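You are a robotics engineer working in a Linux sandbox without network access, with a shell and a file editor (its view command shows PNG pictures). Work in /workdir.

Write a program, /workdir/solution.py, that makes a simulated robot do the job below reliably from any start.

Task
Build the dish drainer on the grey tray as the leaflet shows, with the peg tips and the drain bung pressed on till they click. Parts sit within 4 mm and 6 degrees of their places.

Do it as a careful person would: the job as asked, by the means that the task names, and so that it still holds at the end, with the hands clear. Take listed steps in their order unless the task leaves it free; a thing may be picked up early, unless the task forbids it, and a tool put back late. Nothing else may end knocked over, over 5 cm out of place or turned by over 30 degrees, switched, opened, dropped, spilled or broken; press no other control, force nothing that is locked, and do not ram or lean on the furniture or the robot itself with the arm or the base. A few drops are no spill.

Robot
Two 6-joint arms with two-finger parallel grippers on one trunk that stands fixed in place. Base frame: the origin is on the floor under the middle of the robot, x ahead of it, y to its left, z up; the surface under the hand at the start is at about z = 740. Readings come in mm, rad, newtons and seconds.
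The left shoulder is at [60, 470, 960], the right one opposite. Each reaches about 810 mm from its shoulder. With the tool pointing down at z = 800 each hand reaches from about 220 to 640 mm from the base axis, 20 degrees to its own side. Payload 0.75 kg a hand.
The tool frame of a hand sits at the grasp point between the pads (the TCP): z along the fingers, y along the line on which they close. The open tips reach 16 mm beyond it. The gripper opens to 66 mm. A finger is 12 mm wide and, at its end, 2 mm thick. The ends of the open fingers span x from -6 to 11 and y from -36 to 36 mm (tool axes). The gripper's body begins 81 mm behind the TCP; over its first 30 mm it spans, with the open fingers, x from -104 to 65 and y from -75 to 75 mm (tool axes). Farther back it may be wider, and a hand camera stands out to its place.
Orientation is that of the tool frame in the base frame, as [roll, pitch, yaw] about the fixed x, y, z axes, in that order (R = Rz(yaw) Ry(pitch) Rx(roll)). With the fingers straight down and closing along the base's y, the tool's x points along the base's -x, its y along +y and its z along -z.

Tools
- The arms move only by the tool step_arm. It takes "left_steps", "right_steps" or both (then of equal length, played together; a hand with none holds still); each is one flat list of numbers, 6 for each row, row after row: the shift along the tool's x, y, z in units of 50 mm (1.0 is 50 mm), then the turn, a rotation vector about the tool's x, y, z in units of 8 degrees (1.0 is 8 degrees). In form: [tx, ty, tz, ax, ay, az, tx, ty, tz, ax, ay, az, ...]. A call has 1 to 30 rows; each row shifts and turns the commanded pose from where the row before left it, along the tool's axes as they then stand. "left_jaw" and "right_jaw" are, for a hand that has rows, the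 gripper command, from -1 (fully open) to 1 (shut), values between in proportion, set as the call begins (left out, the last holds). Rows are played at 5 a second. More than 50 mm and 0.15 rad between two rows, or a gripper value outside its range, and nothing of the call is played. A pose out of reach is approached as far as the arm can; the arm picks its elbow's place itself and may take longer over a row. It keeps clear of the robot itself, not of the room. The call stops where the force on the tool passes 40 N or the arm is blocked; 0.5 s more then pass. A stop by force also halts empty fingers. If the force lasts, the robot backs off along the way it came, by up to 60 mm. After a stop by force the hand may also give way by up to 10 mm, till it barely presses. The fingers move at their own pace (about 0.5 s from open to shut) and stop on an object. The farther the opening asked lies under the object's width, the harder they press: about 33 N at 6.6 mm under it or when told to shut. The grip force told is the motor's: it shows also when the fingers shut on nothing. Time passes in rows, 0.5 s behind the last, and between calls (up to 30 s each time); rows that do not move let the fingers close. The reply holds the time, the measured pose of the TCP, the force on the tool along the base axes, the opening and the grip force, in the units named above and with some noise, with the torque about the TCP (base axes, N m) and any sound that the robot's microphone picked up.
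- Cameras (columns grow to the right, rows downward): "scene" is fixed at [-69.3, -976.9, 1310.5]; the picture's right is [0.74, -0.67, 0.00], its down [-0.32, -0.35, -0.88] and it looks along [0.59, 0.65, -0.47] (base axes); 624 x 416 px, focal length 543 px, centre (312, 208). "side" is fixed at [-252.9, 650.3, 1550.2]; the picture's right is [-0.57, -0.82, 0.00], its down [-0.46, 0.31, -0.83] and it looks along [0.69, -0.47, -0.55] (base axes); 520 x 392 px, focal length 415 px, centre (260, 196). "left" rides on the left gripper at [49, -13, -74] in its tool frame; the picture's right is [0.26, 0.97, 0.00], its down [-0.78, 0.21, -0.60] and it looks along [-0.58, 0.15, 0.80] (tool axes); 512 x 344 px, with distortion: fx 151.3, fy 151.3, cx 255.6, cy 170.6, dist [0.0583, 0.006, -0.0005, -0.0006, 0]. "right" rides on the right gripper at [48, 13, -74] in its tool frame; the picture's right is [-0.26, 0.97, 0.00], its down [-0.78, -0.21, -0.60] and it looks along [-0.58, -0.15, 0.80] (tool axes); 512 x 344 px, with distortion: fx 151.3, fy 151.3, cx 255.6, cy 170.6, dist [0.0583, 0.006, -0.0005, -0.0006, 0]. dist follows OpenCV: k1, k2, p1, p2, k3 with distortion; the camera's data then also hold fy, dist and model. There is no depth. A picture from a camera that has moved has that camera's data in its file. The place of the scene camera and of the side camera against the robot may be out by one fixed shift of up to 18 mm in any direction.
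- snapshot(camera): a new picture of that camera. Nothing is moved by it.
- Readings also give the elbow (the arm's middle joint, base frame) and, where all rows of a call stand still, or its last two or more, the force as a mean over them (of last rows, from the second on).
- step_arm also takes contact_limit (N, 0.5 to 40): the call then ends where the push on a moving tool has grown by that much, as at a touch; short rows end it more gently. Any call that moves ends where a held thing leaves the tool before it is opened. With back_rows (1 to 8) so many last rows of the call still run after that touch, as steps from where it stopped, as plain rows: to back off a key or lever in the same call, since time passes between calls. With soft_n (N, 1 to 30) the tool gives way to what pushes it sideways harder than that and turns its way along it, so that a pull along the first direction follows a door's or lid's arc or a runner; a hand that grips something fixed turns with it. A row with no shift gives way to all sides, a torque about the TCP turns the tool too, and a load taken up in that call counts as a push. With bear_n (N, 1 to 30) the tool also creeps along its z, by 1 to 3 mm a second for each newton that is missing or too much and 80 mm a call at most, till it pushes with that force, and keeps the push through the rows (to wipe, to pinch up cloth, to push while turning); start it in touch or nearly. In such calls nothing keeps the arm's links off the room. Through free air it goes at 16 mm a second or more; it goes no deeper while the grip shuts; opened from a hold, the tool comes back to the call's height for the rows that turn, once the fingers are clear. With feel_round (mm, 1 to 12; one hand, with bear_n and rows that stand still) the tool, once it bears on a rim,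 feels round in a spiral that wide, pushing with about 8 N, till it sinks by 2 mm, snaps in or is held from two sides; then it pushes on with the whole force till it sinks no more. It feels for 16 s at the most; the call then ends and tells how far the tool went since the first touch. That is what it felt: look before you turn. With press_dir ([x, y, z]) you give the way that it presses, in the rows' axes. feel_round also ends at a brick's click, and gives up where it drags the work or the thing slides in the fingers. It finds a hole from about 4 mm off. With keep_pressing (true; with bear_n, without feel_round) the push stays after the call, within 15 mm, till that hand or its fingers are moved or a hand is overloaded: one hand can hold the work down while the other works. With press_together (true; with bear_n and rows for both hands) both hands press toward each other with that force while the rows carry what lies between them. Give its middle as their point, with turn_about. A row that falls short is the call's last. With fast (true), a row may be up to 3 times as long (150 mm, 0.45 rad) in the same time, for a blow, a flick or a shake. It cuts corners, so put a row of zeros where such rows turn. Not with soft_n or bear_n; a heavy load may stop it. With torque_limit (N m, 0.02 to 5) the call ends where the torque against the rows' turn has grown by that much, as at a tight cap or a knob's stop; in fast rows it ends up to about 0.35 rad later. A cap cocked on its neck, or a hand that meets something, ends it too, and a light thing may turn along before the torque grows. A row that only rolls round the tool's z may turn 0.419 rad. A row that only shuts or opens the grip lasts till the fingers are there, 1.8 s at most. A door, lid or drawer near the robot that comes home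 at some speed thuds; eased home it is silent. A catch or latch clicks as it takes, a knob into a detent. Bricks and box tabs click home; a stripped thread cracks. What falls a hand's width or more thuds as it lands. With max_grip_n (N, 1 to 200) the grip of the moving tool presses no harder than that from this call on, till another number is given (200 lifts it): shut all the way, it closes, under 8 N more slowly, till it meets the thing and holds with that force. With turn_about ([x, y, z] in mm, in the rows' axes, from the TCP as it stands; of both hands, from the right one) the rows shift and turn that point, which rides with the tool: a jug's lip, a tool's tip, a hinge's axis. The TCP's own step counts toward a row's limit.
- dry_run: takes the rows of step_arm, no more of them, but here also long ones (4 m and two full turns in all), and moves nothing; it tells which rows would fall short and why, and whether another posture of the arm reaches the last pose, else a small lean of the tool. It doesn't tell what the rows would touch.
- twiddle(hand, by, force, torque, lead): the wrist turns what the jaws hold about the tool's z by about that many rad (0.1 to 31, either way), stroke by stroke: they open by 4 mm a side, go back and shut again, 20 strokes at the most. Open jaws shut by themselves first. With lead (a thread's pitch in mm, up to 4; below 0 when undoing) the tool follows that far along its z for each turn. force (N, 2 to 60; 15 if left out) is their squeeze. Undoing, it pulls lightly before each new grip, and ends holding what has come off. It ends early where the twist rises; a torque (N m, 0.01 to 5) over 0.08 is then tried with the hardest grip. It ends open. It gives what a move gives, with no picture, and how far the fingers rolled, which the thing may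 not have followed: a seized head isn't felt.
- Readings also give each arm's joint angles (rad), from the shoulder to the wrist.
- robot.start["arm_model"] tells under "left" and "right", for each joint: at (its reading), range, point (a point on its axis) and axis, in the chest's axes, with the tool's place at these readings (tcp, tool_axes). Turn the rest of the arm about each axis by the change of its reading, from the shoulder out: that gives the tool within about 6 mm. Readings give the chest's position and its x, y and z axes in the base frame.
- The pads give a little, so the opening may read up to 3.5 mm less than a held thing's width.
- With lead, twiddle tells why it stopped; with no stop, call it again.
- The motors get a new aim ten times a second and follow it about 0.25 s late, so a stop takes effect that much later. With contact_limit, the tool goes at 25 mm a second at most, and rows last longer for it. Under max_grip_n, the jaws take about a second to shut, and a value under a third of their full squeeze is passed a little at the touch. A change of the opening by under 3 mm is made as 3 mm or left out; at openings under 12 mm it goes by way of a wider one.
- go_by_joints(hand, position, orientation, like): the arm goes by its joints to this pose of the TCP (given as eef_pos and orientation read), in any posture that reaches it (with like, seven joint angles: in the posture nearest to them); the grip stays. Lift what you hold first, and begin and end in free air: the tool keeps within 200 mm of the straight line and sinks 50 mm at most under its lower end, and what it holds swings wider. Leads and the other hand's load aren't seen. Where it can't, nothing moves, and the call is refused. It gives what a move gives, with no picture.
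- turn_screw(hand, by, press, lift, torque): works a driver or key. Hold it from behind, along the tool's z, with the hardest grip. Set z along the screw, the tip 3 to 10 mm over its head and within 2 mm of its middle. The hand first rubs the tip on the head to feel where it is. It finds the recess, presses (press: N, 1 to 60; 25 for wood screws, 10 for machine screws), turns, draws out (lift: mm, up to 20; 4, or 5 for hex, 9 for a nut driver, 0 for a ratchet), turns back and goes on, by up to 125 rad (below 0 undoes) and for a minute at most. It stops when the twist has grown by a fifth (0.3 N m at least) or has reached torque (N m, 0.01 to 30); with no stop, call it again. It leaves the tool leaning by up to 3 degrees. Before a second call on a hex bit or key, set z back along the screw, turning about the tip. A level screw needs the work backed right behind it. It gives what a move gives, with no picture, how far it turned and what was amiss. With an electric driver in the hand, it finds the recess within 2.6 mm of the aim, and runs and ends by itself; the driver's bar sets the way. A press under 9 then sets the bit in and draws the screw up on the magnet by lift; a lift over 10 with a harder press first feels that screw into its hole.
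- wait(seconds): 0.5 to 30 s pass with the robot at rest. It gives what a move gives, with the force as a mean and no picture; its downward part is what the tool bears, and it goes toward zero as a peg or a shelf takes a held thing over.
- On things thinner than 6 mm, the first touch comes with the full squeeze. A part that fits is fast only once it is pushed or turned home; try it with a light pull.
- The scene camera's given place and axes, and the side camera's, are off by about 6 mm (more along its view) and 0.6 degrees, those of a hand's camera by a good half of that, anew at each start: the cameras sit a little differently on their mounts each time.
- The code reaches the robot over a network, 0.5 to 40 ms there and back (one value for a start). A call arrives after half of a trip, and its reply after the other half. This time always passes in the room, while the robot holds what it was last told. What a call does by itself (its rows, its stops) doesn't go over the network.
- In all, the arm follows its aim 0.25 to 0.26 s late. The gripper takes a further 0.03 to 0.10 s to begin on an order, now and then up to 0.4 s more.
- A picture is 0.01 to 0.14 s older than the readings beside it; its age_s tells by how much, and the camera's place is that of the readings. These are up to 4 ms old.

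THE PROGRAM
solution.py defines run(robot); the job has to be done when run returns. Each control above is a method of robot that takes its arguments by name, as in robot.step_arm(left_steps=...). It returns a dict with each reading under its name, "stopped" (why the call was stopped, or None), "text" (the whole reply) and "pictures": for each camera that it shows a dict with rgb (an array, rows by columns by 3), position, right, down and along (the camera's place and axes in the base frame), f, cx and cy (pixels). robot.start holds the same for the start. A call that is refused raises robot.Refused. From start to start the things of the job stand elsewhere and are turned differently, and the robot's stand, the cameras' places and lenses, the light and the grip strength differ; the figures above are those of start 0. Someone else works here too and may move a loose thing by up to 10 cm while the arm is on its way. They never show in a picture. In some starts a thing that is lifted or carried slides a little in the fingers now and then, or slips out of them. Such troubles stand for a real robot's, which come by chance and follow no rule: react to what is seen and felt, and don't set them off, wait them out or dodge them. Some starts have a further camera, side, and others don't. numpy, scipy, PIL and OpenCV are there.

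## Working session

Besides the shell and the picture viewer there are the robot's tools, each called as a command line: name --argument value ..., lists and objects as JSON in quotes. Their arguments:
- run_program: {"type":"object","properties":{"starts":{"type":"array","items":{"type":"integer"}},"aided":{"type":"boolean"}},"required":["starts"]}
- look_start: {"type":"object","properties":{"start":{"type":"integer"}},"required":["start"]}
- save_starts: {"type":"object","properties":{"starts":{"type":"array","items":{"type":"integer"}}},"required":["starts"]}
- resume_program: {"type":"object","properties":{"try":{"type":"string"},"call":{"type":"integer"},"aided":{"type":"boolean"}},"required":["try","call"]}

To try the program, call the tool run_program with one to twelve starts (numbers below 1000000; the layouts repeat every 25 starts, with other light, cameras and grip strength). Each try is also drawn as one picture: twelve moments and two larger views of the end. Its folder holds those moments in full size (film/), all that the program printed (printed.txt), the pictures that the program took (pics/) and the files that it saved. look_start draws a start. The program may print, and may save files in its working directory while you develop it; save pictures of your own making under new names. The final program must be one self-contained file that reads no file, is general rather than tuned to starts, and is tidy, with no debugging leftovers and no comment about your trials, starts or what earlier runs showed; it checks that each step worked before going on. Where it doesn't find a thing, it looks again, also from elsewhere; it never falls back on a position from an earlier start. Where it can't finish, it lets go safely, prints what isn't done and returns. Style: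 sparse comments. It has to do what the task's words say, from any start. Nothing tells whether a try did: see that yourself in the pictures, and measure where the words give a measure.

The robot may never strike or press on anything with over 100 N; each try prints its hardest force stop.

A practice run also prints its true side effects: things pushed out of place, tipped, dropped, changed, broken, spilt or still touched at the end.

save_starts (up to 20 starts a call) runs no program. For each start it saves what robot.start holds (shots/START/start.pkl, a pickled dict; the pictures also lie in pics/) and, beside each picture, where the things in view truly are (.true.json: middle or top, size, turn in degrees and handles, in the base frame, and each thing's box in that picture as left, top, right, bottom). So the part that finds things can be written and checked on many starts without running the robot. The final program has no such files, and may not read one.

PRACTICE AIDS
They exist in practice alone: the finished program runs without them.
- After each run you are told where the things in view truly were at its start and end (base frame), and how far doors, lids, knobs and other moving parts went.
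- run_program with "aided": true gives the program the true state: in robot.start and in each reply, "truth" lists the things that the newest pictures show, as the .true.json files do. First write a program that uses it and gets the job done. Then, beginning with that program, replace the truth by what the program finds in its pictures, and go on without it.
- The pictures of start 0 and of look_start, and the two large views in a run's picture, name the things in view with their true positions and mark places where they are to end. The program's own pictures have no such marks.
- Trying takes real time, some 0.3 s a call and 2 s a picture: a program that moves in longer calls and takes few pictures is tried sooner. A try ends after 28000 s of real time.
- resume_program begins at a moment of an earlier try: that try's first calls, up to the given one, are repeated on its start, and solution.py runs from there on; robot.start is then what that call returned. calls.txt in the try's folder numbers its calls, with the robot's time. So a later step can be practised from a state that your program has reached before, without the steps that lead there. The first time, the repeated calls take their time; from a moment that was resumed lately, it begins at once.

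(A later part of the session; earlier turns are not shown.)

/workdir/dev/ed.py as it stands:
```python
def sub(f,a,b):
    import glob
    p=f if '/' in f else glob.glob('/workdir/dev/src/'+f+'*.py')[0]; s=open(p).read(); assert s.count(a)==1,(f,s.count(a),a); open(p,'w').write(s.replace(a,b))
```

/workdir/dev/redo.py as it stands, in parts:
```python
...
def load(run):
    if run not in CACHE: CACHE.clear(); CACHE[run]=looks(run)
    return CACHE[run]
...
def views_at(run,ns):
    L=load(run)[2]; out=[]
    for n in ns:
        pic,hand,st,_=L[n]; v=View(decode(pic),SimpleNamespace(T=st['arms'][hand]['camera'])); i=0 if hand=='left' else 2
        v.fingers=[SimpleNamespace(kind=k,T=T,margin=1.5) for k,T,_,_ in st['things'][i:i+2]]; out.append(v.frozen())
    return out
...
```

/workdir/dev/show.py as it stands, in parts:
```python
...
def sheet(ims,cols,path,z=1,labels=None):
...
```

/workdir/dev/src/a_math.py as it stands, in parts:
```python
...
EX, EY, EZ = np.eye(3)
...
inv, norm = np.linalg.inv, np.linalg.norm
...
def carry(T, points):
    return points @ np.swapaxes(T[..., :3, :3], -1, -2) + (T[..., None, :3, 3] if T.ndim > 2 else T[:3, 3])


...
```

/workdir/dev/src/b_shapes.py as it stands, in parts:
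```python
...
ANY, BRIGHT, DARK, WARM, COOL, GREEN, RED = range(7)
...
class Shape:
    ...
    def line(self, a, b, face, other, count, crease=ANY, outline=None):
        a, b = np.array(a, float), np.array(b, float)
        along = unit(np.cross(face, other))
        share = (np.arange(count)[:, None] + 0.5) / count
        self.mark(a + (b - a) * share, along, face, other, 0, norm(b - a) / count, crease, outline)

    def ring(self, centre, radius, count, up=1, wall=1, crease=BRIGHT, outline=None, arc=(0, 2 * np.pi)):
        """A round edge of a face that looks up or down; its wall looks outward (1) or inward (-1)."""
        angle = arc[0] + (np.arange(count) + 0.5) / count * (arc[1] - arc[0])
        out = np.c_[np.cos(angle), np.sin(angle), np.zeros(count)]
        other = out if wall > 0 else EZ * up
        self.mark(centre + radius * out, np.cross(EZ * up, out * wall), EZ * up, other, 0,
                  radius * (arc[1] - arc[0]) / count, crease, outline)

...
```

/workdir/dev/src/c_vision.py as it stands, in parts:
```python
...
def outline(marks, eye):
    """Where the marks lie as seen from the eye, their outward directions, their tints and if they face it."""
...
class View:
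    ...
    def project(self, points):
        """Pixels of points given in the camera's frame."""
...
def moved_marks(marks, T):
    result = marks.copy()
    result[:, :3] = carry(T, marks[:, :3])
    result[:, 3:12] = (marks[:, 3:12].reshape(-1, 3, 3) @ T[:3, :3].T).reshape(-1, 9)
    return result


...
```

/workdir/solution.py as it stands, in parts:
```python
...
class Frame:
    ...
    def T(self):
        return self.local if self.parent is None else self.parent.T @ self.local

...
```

```bash
cd /workdir; for f in dev/exp/log.py dev/exp/e3.py dev/exp/e4.py dev/redo.py dev/r2.py dev/p1.py dev/lib.py dev/ed.py dev/n.sh dev/notes.py dev/ov.py dev/build.py; do echo "#### $f"; cat $f; done
```

```text
#### dev/exp/log.py
import pickle, time
class Tap:
    """Wraps the robot and records all."""
    def __init__(s,robot): s.r=robot; s.start=robot.start; s.log=[]; s.n=0; s.Refused=robot.Refused
    def __getattr__(s,name):
        def f(**k):
            s.n+=1
            try: r=getattr(s.r,name)(**k)
            except s.Refused as e: s.log.append(('refused',s.n,name,k,str(e))); raise
            c=dict(r); c.pop('truth',None)
            if c.get('pictures'):
                c['pictures']={n:{**p,'rgb':cv2.imencode('.png',p['rgb'])[1]} for n,p in c['pictures'].items()}
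            s.log.append(('call',s.n,name,k,c)); return r
        return f
    def note(s,*a): s.log.append(('note',s.n)+a)
    def dump(s): pickle.dump((s.start,s.log),open('log.pkl','wb'))
def state(w):
    return dict(things=[(t.kind,t.T,t.match,t.shown) for t in w.things],lost=[t.lost for t in w.things],cpu=time.process_time(),arms={a.hand:dict(T=a.T,q=a.q,bias=a.bias,camera=a.camera.T,aim=a.aim,width=a.width,held=None if a.held is None else w.things.index(a.held)) for a in w.arms})
def plain(x):
    if isinstance(x,Arm): return x.hand
    if isinstance(x,SimpleNamespace): return {k:plain(v) for k,v in vars(x).items()}
    return x
_look=Mover.look
def look(s,arm,*u):
    v=_look(s,arm,*u); s.robot.note('look',arm.hand,state(s),[s.things.index(t) for t in u]); return v
Mover.look=look
_find=World.find
def find(s,t,m):
    q=_find(s,t,m); s.robot.note('find',t.kind,s.things.index(t),q,t.T,len(m.views)); return q
World.find=find
Builder.trace=lambda s,*a: s.robot.note(*map(plain,a))
#### dev/exp/e3.py
def run(robot):
    tap=Tap(robot); w=Builder(tap); t0=time.time(); global print; say=print; print=lambda *a:None
    try: w.build()
    except Exception as e:
        import traceback; tap.note('error',traceback.format_exc()); say('ERR',repr(e))
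    tap.note('end',state(w)); tap.dump(); say('done',sum(s.part is not None for s in getattr(w,'steps',[])),'calls',tap.n,'cpu',round(time.process_time()),'wall',round(time.time()-t0))
#### dev/exp/e4.py
VARIANTS=[(15,3,1.5,1.5),(10,2.5,1.5,1.5),(15,3,3,2),(20,3.5,2,2)]
def hook(self, arm, thing, seat, tool, travel, lean, short, drag, down, wrong, rank):
    mouth=seat()[:3,3]+EZ*travel
    def tilted(u,share,height,along=0):
        return pose(u*along+EZ*height+np.cross(EZ,u)*wrong*share)@spin(np.cross(EZ,u)*lean*DEG*share,seat()[:3,3]+EZ*travel)@tool(travel)
    scene,body=self.scene(arm),Solid(hand_parts(arm.width))
    ways=[np.array([np.cos(a),np.sin(a),0]) for a in np.arange(8)*FULL/8]
    cost=[float(strain(arm,tilted(u,1,0)))+crowding(scene.gap(body,tilted(u,1,0))-4) for u in ways]
    ok=[u for u,c in zip(ways,cost) if c<min(cost)+1.5]; u=ok[rank%len(ok)]
    self.glide(arm,tilted(u,1,11,-short))
    arm.settle(tilted(u,1,5,-short),EZ*6)
    thing.loosen([0.2,0.1,0.2,0.003,0.008,0.003]); self.watch(arm,thing)
    def miss(): 
        m=thing.T[:3,3]-seat()[:3,3]-EZ*travel; return np.array([m@u,m@np.cross(EZ,u),m[2]])
    for _ in range(3):
        arm.settle(tilted(u,1,3.5,-short),EZ*6)
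        if norm(miss()[:2]-(-short,wrong))<0.6: break
    rec=[miss()]
    for h in (-0.5,-2,-3.5):
        self.checked(arm,arm.advance(tilted(u,1,h,-short)))
        if miss()[2]>h+1.2: break
    rec.append(miss()); h=miss()[2]
    sh=np.linspace(0,1,7)
    poses=[tilted(u,1,h-1.5*s,-short*(1-s)) for s in sh]; poses+=poses[-1:]
    self.checked(arm,arm.bear_along(poses,[u*drag*s-EZ*down for s in list(sh[1:])+[1]],mouth))
    rec.append(miss())
    sh=np.linspace(0,1,9)
    poses=[tilted(u,1-s,h-1.5-4*s) for s in sh]; poses+=poses[-1:]
    self.checked(arm,arm.bear_along(poses,[u*drag*(1-s*s)-EZ*down for s in list(sh[1:])+[1]],mouth))
    rec.append(miss())
    if miss()[2]>-4:
        arm.turning=np.sign(arm.links.solve(tool(travel-8))-arm.links.solve(tool(travel-4)))
        self.checked(arm,arm.advance(tool(travel-7)))
    rec.append(miss())
    radial=unit((mouth-arm.links.shoulder)*[1,1,0])
    self.trace('hook',lean,drag,wrong,round(np.degrees(np.arctan2(np.cross(radial,u)[2],radial@u))),miss()[2]<-4,*rec)
    return miss()[2]<-4
_lower=Builder.lower
def lower(self,arm,thing,seat,travel):
    if thing.kind!='peg' or not travel: return _lower(self,arm,thing,seat,travel)
    grip=copy.copy(arm.grip); grip.T=inv(thing.local)
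    turn=inv(seat())@self.offers(arm,thing,seat(),travel+12,[grip])[1][0]@thing.local
    def tool(height,aside=(0,0)): return pose((*aside,height))@seat()@turn@inv(thing.local)
    self.come_over(arm,tool(travel+12)); self.travel(arm,tool(travel+12))
    thing.loosen([0.5,0.1,0.5,0.005,0.02,0.005]); self.watch(arm,thing)
    for k in range(9):
        n=self.count=getattr(self,'count',SEED[0])+1
        ok=hook(self,arm,thing,seat,tool,travel,*VARIANTS[n%4 if k<4 else 0],[0,.9,-.9,0,1.6,-1.6,0][n%7] if k<4 else 0,n*3)
        if ok and k>=3:
            arm.turning=np.sign(arm.links.solve(tool(travel-8))-arm.links.solve(tool(travel-4)))
            for h in (12,6,0):
                self.checked(arm,arm.advance(tool(h))); self.trace('down',h,thing.T[:3,3]-seat()[:3,3],arm.force,arm.width)
            return tool
        self.glide(arm,raised(arm.T,22),5)
        self.tray.loosen([0.5,0.5,0,0,0,0.003]); self.parts('peg rail')[0].loosen([.3,.3,.2,.005,.002,.002])
    raise Setback('the peg did not go in')
Builder.lower=lower
_list=Builder.list_steps
Builder.list_steps=lambda s:[x for x in _list(s) if 'hoop' not in x.kind]
SEED=[0]
def run(robot):
    SEED[0]=int(abs(robot.start['left_eef_pos'][0])*10)%28
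    tap=Tap(robot); w=Builder(tap); t0=time.time(); global print; say=print; print=lambda *a:None
    try: w.build()
    except Exception as e:
        import traceback; tap.note('error',traceback.format_exc()); say('ERR',repr(e))
    tap.note('end',state(w)); tap.dump(); say('done',sum(s.part is not None for s in getattr(w,'steps',[])),'calls',tap.n,'cpu',round(time.process_time()),'wall',round(time.time()-t0))
#### dev/redo.py
"""world_at(run,n): the map as logged at the last look before call n (poses only); views_at: frozen views."""
from ov import *
CACHE={}
def load(run):
    if run not in CACHE: CACHE.clear(); CACHE[run]=looks(run)
    return CACHE[run]
def world_at(run,n):
    s,log,L=load(run)
    class R:
        start=s
        def snapshot(self,camera): return s
    w=Builder(R()); st=L[max(k for k in L if k<=n)][2]
    for a in w.arms:
        d=st['arms'][a.hand]; a.errors=np.r_[d['bias'],np.zeros(6)]
        a.read([l[4] for l in log if l[0]=='call' and l[1]<=n and 'left_width' in l[4]][-1]); a.camera.local=inv(d['T'])@d['camera']
    for (k,T,m,sh),lost in list(zip(st['things'],st['lost']))[4:]:
        if k in('bench','mat'): t=w.mat=Thing(w,'mat',None,T,[0]*6)
        else: t=Thing(w,k,w.mat,inv(w.mat.T)@T,[1,1,1,.01,.01,.01]); t.lost=lost
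    if not w.parts('holder'): Thing(w,'holder',w.mat,pose(),[0]*6)
    w.holder,w.tray=w.parts('holder')[0],w.parts('tray')[0]
    for a in w.arms:
        d=st['arms'][a.hand]
        if d['held'] is not None: t=a.held=w.things[d['held']]; t.attach(a,inv(d['T'])@t.T,[1,1,1,.01,.01,.01])
    w.missing=set(); w.log=log
    return w
def views_at(run,ns):
    L=load(run)[2]; out=[]
    for n in ns:
        pic,hand,st,_=L[n]; v=View(decode(pic),SimpleNamespace(T=st['arms'][hand]['camera'])); i=0 if hand=='left' else 2
        v.fingers=[SimpleNamespace(kind=k,T=T,margin=1.5) for k,T,_,_ in st['things'][i:i+2]]; out.append(v.frozen())
    return out
def crop(w,v,t,r=40,size=200,dots=True):
    u=np.clip(v.project(carry(inv(v.camera.T),middle(t))).astype(int),r,v.size-r-1)
    return cv2.resize(overlay(w,v,3,[t] if dots else [w.mat],(u[0]-r,u[1]-r,u[0]+r,u[1]+r)),(size,size),interpolation=cv2.INTER_AREA)
#### dev/r2.py
from redo import *
CASES=[(4,'bung',0,(836,838)),(4,'bung',0,(830,832,834)),(8,'bung',0,(456,458)),(8,'bung',0,(508,510)),(8,'bung',0,(502,504,506)),(18,'tip',2,(350,352)),(18,'tip',2,(344,346,348)),(18,'bung',0,(560,562,564)),(17,'bung',0,(41,43)),(12,'bung',0,(41,43)),(1,'bung',0,(45,47))]
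ims=[]
for st,kind,i,ns in CASES:
    run=f'runs/010_start{st}'; L=load(run)[2]; ns=[max(k for k in L if k<=n) for n in ns]; w=world_at(run,ns[-1]); V=views_at(run,ns); t=w.parts(kind)[i]; t.lost=True
    if ns[0]>480: w.handled.add(kind)
    p=middle(t); t0=time.time(); J=[]; j=w.judge
    def judge(th,v,T,tilt=0,parent=None):
        q=j(th,v,T,tilt,parent); J.append((round(q,2),round(np.degrees(np.arccos(th.T[2,2].clip(-1,1)))),tilt>0.05)); return q
    w.judge=judge
    q=w.find(t,Mosaic(V,p-45,p+45)); print(st,kind,ns,round(q,2),t.T[:3,3].round(),t.T[:3,2],f'{time.time()-t0:.1f}s',' '.join(f'{a}@{b}'+'*'*c for a,b,c in sorted(J)[::-1][:7]))
    ims+=[crop(w,v,t) for v in V[:2]]
sheet(ims,8,'dev/v/a.png')
#### dev/p1.py
import sys; sys.path.insert(0,'/workdir/dev')
from lib import *
import json
NAME={'drainer tray':'tray','cutlery cup':'cup','lift out strainer':'strainer','peg tip':'tip'}
def world(st):
    s=pickle.load(open(f'shots/{st}/start.pkl','rb'))
    class R:
        start=s
        def snapshot(self,camera): return s
    w=Planner(R()); T={}
    for f in glob.glob(f'shots/{st}/pics/*.true.json'):
        d=json.load(open(f)); d=d if isinstance(d,list) else d.get('things',d)
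        for t in d: T[(t['name'],tuple(np.round(t['centre'])))]=t
    T=list(T.values()); H=[t for t in T if t['name']=='plate hoop']
    w.bench=Thing(w,'bench',None,pose((*np.mean([t['centre'] for t in H],0)[:2],750),EZ*(H[0]['yaw']+90)*DEG),[1]*6)
    for kind,slots in (('hoop',HOOP_SLOTS),('peg',PEG_SLOTS)):
        for S in slots: Thing(w,kind,w.bench,S,[1]*6)
    for t in T:
        k=NAME.get(t['name'],t['name'])
        if k in LOOSE or k=='tray':
            R_=pose(t['centre'],EZ*t['yaw']*DEG)@pose(turn=EX*t['tilt']*DEG)
            x=Thing(w,k,None,w.top_outward(k,R_@pose(-SHAPES[k].middle)),[1]*6)
    w.tray=w.parts('tray')[0]
    for p in ((-230,100,0),(-200,20,0))[:3-len(w.parts('tip'))]: Thing(w,'tip',w.bench,pose(p),[1]*6)
    Thing(w,'bung',w.bench,pose((-235,-640,0)),[1]*6)
    return w
def goals(w):
    T=w.tray.T
    for y in (D.hy1,D.hy0): yield 'hoop rail',T@pose((D.hx,y,5))
    yield 'peg rail',T@pose((0,D.py,5))
    for x in range(-85,86,34): yield 'hoop',T@pose((D.hx+x,-28,5),EZ*np.pi/2)
    for x in (-85,0,85): yield 'peg',T@pose((x,D.py,5))
    for x in (-85,0,85): yield 'tip',T@pose((x,D.py,111))
    yield 'bung',T@pose((D.boss_x,D.boss_y,5))
    yield 'cup',T@pose((D.ring_x,D.ring_y,5))
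    yield 'strainer',T@pose((D.ring_x,D.ring_y,8))
if __name__=='__main__':
  for st in map(int,sys.argv[1:]):
    w=world(st); done=[]; out=[]; t0=time.time()
    for kind,G in goals(w):
        t=min([t for t in w.parts(kind) if t not in done],key=lambda t:t.T[1,3]); done.append(t)
        p=w.plan(t,G,30)
        out.append(kind[0]+('r' if 'rail' in kind else '')+':'+('--' if p is None else f"{p.arm.hand[0].upper()}{'>' if hasattr(p,'passing') else '_' if hasattr(p,'stop') else ''}{p.cost:.0f}"))
        t.attach(None,G,[1]*6)
    print(st,*out,f'{time.time()-t0:.0f}s',flush=True)
#### dev/lib.py
import glob,os,sys,pickle,time
os.environ.setdefault('OMP_NUM_THREADS','1'); os.environ.setdefault('OPENBLAS_NUM_THREADS','1')
sys.path.insert(0,'/workdir/dev')
for _f in sorted(glob.glob('/workdir/dev/src/*.py')): exec(compile(open(_f).read(),_f,'exec'))
from show import sheet
np.set_printoptions(precision=2,suppress=True,linewidth=170)
def overlay(chart,view,z=2,things=None,crop=None):
    im=cv2.resize(view.rgb,None,fx=z,fy=z,interpolation=cv2.INTER_CUBIC)
    for t,m in chart.visible(view,things or chart.things).items():
        _,u,n,w,_=view.trace(m,inv(view.camera.T)@t.T)
        for p in u[w>0]: cv2.circle(im,tuple(int(k) for k in np.rint(((p+.5)*z-.5)*8)),5+z,(255,0,255),-1,cv2.LINE_AA,3)
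    return im if crop is None else im[crop[1]*z:crop[3]*z,crop[0]*z:crop[2]*z]
#### dev/ed.py
def sub(f,a,b):
    import glob
    p=f if '/' in f else glob.glob('/workdir/dev/src/'+f+'*.py')[0]; s=open(p).read(); assert s.count(a)==1,(f,s.count(a),a); open(p,'w').write(s.replace(a,b))
#### dev/n.sh
#!/bin/bash
python /workdir/dev/notes.py "$@" | sed 's/np.float64//g; s/\([0-9]\.[0-9][0-9]\)[0-9]*/\1/g; s/  */ /g' | cut -c1-${W:-130}
#### dev/notes.py
import sys,pickle,numpy as np,re
np.set_printoptions(precision=2,suppress=True,linewidth=200)
def short(x):
    if isinstance(x,np.ndarray) and x.shape==(4,4):
        return f'T{x[:3,3].round(1).tolist()}z{x[:3,2].round(2).tolist()}'.replace(', ',',')
    if isinstance(x,(float,np.floating)): return f'{x:.2f}'
    if isinstance(x,dict): return '{..}'
    if isinstance(x,str) and 'left_eef_pos' in x:
        return ' | '.join(l for l in x.split('\n') if not re.match(r'(left_|right_|chest|time|right joints|left joints|stopped)',l))
    return str(x).replace(', ',',')
if __name__=='__main__':
    s,log=pickle.load(open(sys.argv[1]+'/log.pkl','rb')); a=int(sys.argv[2]) if len(sys.argv)>2 else 0; b=int(sys.argv[3]) if len(sys.argv)>3 else 9999; keep=sys.argv[4:]
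    for l in log:
        if l[0]=='note' and l[2]!='look' and a<=l[1]<=b and (not keep or l[2] in keep): print(l[1],*[short(x) for x in (l[2:-1] if l[2]=='down' else l[2:])])
#### dev/ov.py
import sys; sys.path.insert(0,'/workdir/dev')
from lib import *
def looks(run):
    s,log=pickle.load(open(run+'/log.pkl','rb')); pic=None; out={}
    for l in log:
        if l[0]=='call' and l[4].get('pictures'): pic=list(l[4]['pictures'].values())[0]
        if l[0]=='note' and l[2]=='look': out[l[1]]=(pic,l[3],l[4],l[5])
    return s,log,out
def decode(pic): return {**pic,'rgb':cv2.imdecode(pic['rgb'],1)}
def draw(pic,hand,st,z=2,crop=(80,0,440,220),dots=True):
    c=Chart(); v=View(decode(pic),SimpleNamespace(T=st['arms'][hand]['camera']))
    for k,T,m,sh in st['things']:
        t=Thing(c,k,None,T,[1]*6); t.margin=1.5 if 'finger' in k else -.3
    im=cv2.resize(v.rgb,None,fx=z,fy=z,interpolation=cv2.INTER_CUBIC)
    if dots:
      for t,m in c.visible(v,c.things).items():
        _,u,n,w,_=v.trace(m,inv(v.camera.T)@t.T)
        for p in u[w>0]: cv2.circle(im,tuple(int(k) for k in np.rint(((p+.5)*z-.5)*8)),4+z,(255,0,255),-1,cv2.LINE_AA,3)
    return im[crop[1]*z:crop[3]*z,crop[0]*z:crop[2]*z]
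if __name__=='__main__':
    s,log,L=looks(sys.argv[1]); ns=[max(k for k in L if k<=int(a.rstrip('r'))) for a in sys.argv[2:]]
    sheet([draw(*L[n][:3],dots=not a.endswith('r')) for n,a in zip(ns,sys.argv[2:])],2 if len(ns)<7 else 3,'dev/v/a.png',labels=ns)
#### dev/build.py
import glob,sys
parts=[open(f).read().strip('\n') for f in sorted(glob.glob('/workdir/dev/src/*.py'))]
extra=[open(f).read().strip('\n') for f in sys.argv[1:]]
open('/workdir/solution.py','w').write('\n\n\n'.join(parts+extra)+'\n')
```

```bash
cd /workdir/dev; sed -i 's/SimpleNamespace(kind=k,T=T,margin=1.5)/SimpleNamespace(kind=k,T=T,margin=1.5,shape=SHAPES[k])/' redo.py; cd ..; python dev/r2.py
```

```text
4 bung [836, 838] 0.92 [ 271. -498.  753.] [ 0.72 -0.7   0.05] 13.2s 0.92@87* 0.91@87* 0.75@44* 0.68@87* 0.67@72* 0.66@14 0.65@118*
4 bung [830, 832, 834] 1.01 [ 271. -497.  755.] [ 0.71 -0.7  -0.02] 6.7s 1.01@91* 0.71@9 0.68@136* 0.68@46* 0.65@75* 0.63@106* 0.62@116*
8 bung [456, 458] 1.06 [ 280. -436.  756.] [-0.8   0.33 -0.5 ] 5.2s 1.11@120* 0.73@6 0.71@90 0.71@16* 0.66@154* 0.63@120* 0.62@158*
8 bung [508, 510] 0.89 [ 562. -266.  770.] [-0.97  0.03 -0.26] 16.8s 0.94@105* 0.94@104* 0.93@105* 0.87@92* 0.77@90 0.75@80* 0.7@76*
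8 bung [502, 504, 506] 0.63 [ 530. -261.  766.] [-0.94  0.04 -0.32] 18.9s 0.68@109* 0.68@61* 0.67@63* 0.64@114* 0.61@100* 0.59@118* 0.54@134*
18 tip [350, 352] 0.61 [278. 102. 761.] [-0.23  0.51 -0.83] 9.9s 0.66@146* 0.63@27* 0.59@118* 0.59@103* 0.59@26* 0.55@180 0.55@38*
18 tip [344, 346, 348] 0.7 [273. 105. 748.] [0.51 0.   0.86] 12.5s 0.75@31* 0.7@26* 0.66@41* 0.66@33* 0.57@0 0.56@99* 0.56@88*
18 bung [560, 562, 564] 1.02 [ 413. -139.  764.] [ 0.14 -0.1   0.99] 5.4s 1.07@10* 0.93@1 0.88@174* 0.79@159* 0.69@158* 0.66@121* 0.64@156*
17 bung [41, 43] 0.79 [ 301. -651.  748.] [-0.41  0.01  0.91] 7.2s 0.84@24* 0.66@17 0.64@161* 0.64@150* 0.59@15* 0.53@150* 0.49@180
12 bung [41, 43] 1.0 [ 345. -655.  754.] [0.04 0.04 1.  ] 3.5s 1.0@3* 0.84@6 0.84@0 0.71@153* 0.69@155* 0.63@173* 0.63@155*
1 bung [45, 47] 0.95 [ 315. -505.  753.] [ 0.07 -0.02  1.  ] 4.0s 1.0@4* 0.88@177* 0.85@177* 0.78@6 0.68@89* 0.66@89* 0.57@116*
```

View /workdir/dev/v/a.png

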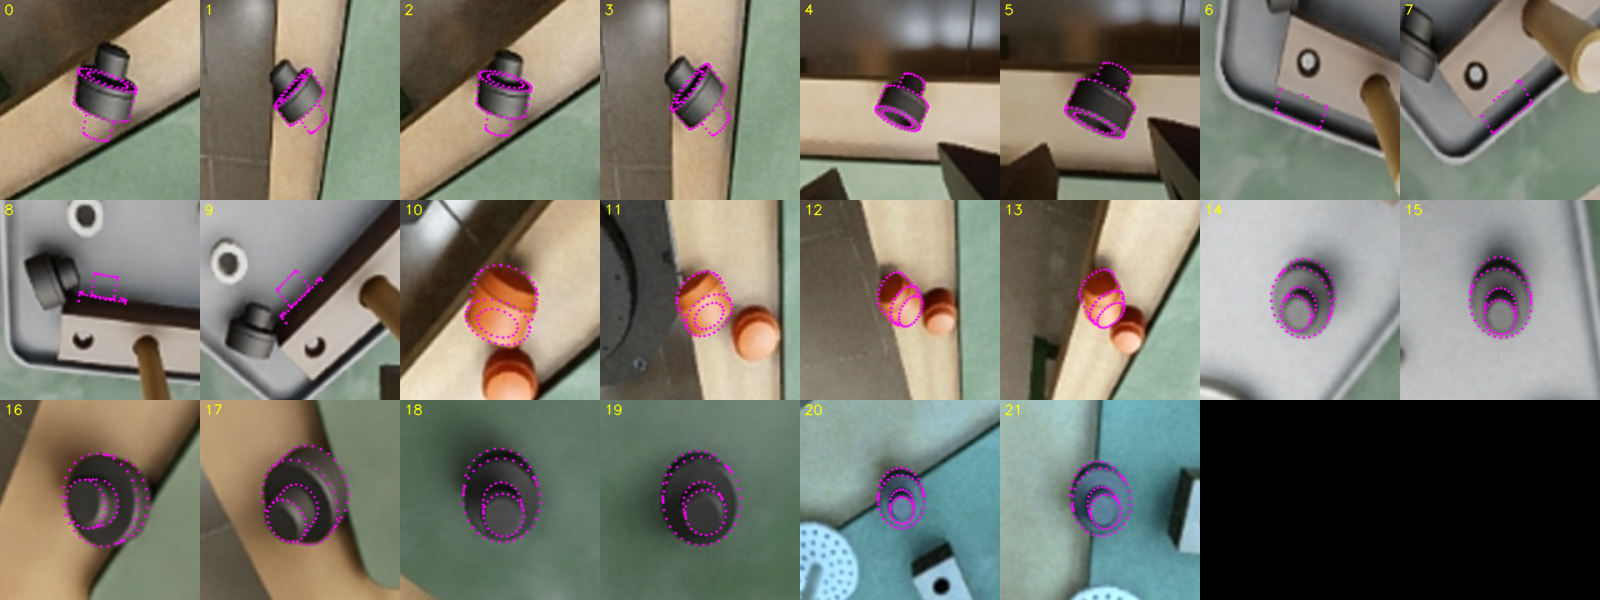

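```bash
cd /workdir; cat > dev/r3.py <<'EOF'
from redo import *
CASES=[(4,'bung',(271,-497,752),(836,838,830,832)),(8,'bung',(280,-436,752),(456,458)),(8,'bung',None,(502,504)),(18,'tip',(275,103,750),(350,352,344,346))]
ims=[]
for st,kind,p,ns in CASES:
    run=f'runs/010_start{st}'; L=load(run)[2]; ns=[max(k for k in L if k<=n) for n in ns]; V=views_at(run,ns)
    if p is None: p=(550,-285,765)
    for v in V:
        u=np.clip(v.project(carry(inv(v.camera.T),np.array(p,float))).astype(int),28,v.size-29)
        c=v.rgb[u[1]-28:u[1]+28,u[0]-28:u[0]+28].astype(float)
        c=(np.clip(c/c.max(),0,1)**0.6*255).astype(np.uint8)
        ims.append(cv2.resize(c,(390,390),interpolation=cv2.INTER_CUBIC))
sheet(ims,4,'dev/v/a.png')
EOF
python dev/r3.py
```

```text
(no output)
```

View /workdir/dev/v/a.png

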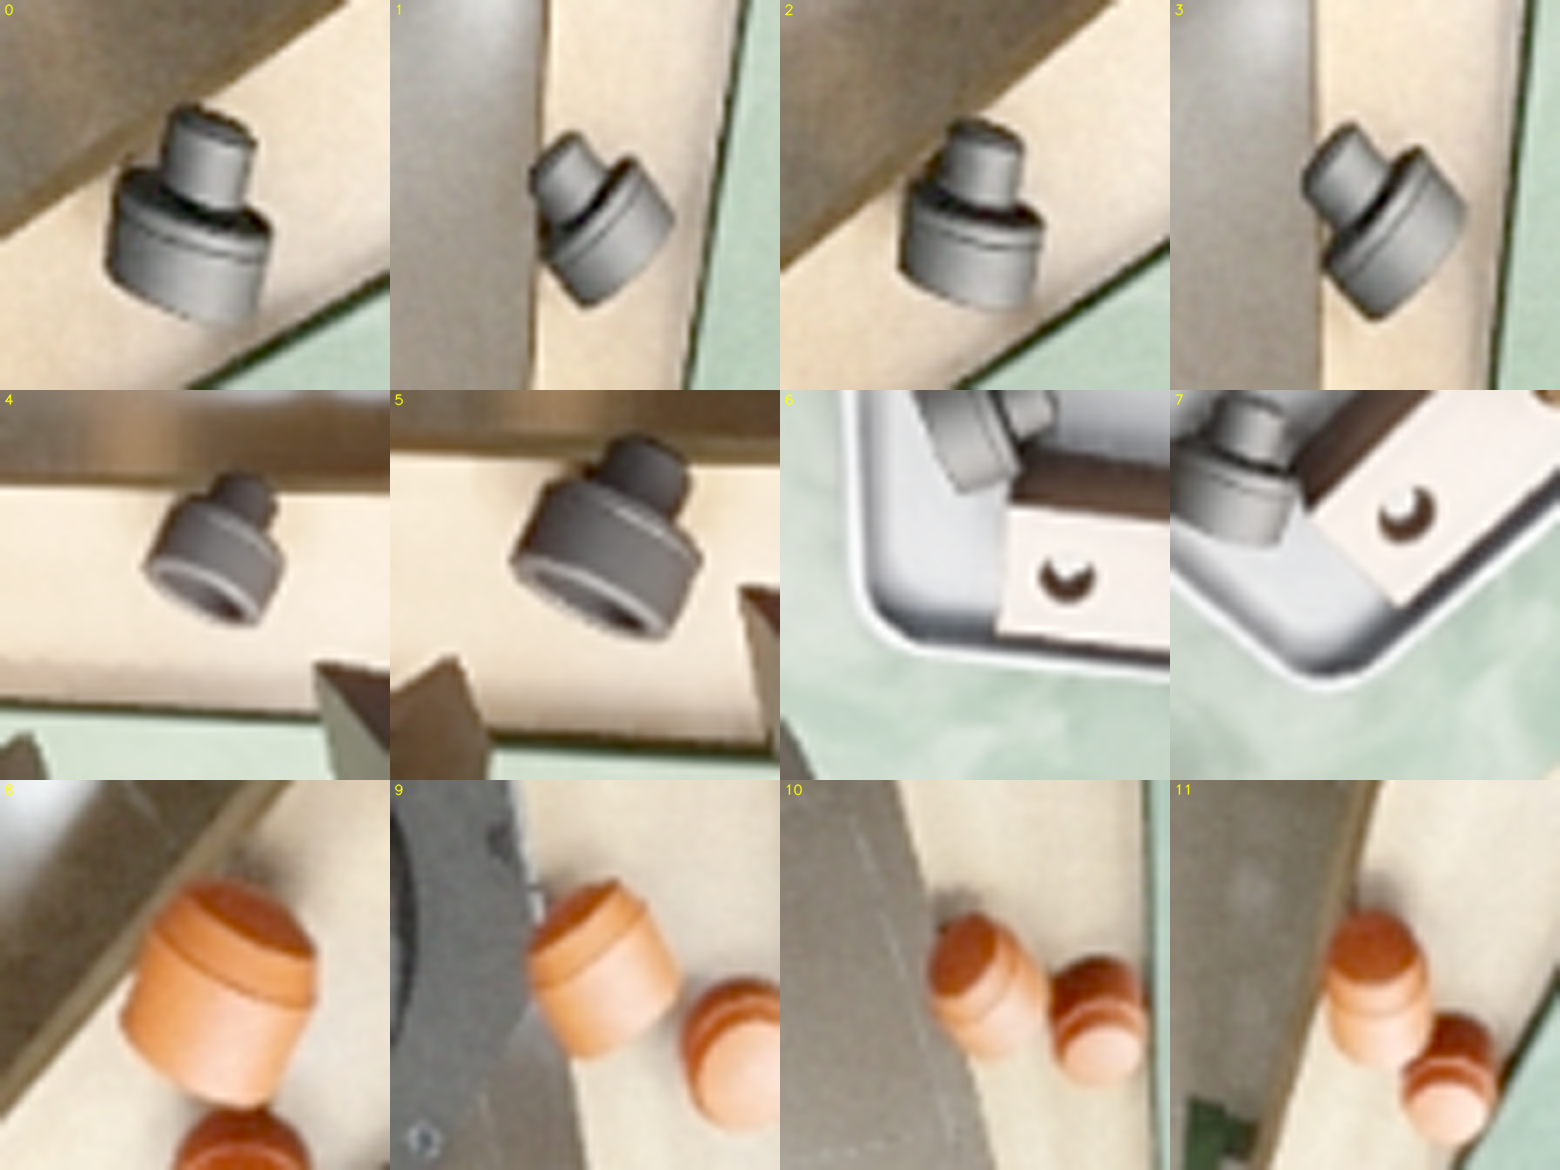

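```bash
cd /workdir; cat > /tmp/e.py <<'EOF'
import sys; sys.path.insert(0,'/workdir/dev')
from ed import sub
sub('b_','ANY, BRIGHT, DARK, WARM, COOL, GREEN, RED = range(7)','ANY, BRIGHT, DARK, WARM, COOL, GREEN, RED, LIT = range(8)')
sub('b_',"    length, and how the inside differs in colour across a crease and across the outline.\n","    length, and how the inside differs in colour across a crease and across the outline (LIT: the upper face is brighter).\n")
sub('b_',"""            self.line(a, b, np.eye(3)[i] * (2 * si - 1), np.eye(3)[j] * (2 * sj - 1), counts[k],
                      BRIGHT if i == 2 and si else ANY)""","""            self.line(a, b, np.eye(3)[i] * (2 * si - 1), np.eye(3)[j] * (2 * sj - 1), counts[k], LIT)""")
sub('b_',"""        s.ring((0, 0, z0), r0, count, up=-1, crease=ANY, outline=inner)
        s.ring((0, 0, z1), r1, count, outline=inner)""","""        s.ring((0, 0, z0), r0, count, up=-1, crease=LIT, outline=inner)
        s.ring((0, 0, z1), r1, count, crease=LIT, outline=inner)""")
sub('c_','def outline(marks, eye):','def outline(marks, eye, up):')
sub('c_',"""    tint = np.where(first & second, marks[:, 14], marks[:, 15]).astype(int)
""","""    tint, light = np.where(first & second, marks[:, 14], marks[:, 15]).astype(int), up @ (marks[:, 6:9] - marks[:, 9:12]).T
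    tint = np.where(tint == LIT, BRIGHT * (light > 0.4) + DARK * (light < -0.4), tint)
""")
sub('c_',"points, along, tint, facing = outline(marks, eye)","points, along, tint, facing = outline(marks, eye, self.camera.T[2, :3] @ relative[..., :3, :3])")
sub('e_',"outline(moved_marks(marks, rest), eye)","outline(moved_marks(marks, rest), eye, EZ)")
sub('h_',"shifts = np.mgrid[-4:5, -4:5, :1]","shifts = np.mgrid[-6:7, -6:7, :1]")
EOF
python /tmp/e.py; sed -i 's/Mosaic(V,p-45,p+45)/Mosaic(V,p-60,p+60)/' dev/r2.py; python dev/r2.py
```

```text
4 bung [836, 838] 1.05 [ 279. -505.  753.] [-0.72  0.7  -0.01] 4.4s 1.05@90* 0.95@87* 0.7@12* 0.66@14 0.64@115* 0.63@104* 0.62@46*
4 bung [830, 832, 834] 1.06 [ 279. -505.  754.] [-0.71  0.7   0.  ] 5.2s 1.06@90* 1.05@91* 0.74@109* 0.71@9 0.67@137* 0.63@47* 0.62@106*
8 bung [456, 458] 1.06 [ 280. -436.  756.] [-0.8   0.33 -0.5 ] 4.0s 1.11@120* 0.77@90 0.73@6 0.71@16* 0.63@120* 0.61@155* 0.58@134*
8 bung [508, 510] 0.9 [ 563. -260.  766.] [-0.96  0.03 -0.26] 13.6s 0.95@105* 0.93@105* 0.92@105* 0.92@105* 0.85@94* 0.75@76* 0.66@45*
8 bung [502, 504, 506] 0.64 [ 507. -270.  789.] [0.89 0.01 0.45] 24.1s 0.69@64* 0.66@113* 0.62@117* 0.62@100* 0.62@94* 0.58@62* 0.54@94*
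18 tip [350, 352] 0.94 [279.  98. 754.] [-0.36  0.93  0.  ] 13.3s 0.94@90* 0.94@2* 0.84@3* 0.67@28* 0.6@27* 0.59@118* 0.59@104*
18 tip [344, 346, 348] 0.92 [278.  98. 753.] [-0.32  0.95  0.02] 17.2s 0.92@89* 0.91@89* 0.71@26* 0.69@39* 0.69@26* 0.68@14* 0.67@40*
18 bung [560, 562, 564] 1.02 [ 413. -139.  764.] [ 0.14 -0.1   0.99] 9.7s 1.07@10* 0.93@1 0.91@170* 0.78@167* 0.71@137* 0.67@149* 0.67@123*
17 bung [41, 43] 0.81 [ 302. -651.  748.] [-0.43  0.03  0.9 ] 12.9s 1.12@65* 1.11@62* 0.96@72* 0.91@72* 0.86@26* 0.84@24* 0.79@62*
12 bung [41, 43] 1.0 [ 345. -655.  754.] [0.04 0.04 1.  ] 5.5s 1.0@3* 0.84@6 0.84@0 0.66@141* 0.62@179* 0.61@119* 0.56@152*
1 bung [45, 47] 0.95 [ 315. -505.  753.] [ 0.07 -0.02  1.  ] 6.7s 1.0@4* 0.78@6 0.66@89* 0.65@89* 0.62@117* 0.6@116* 0.57@116*
```

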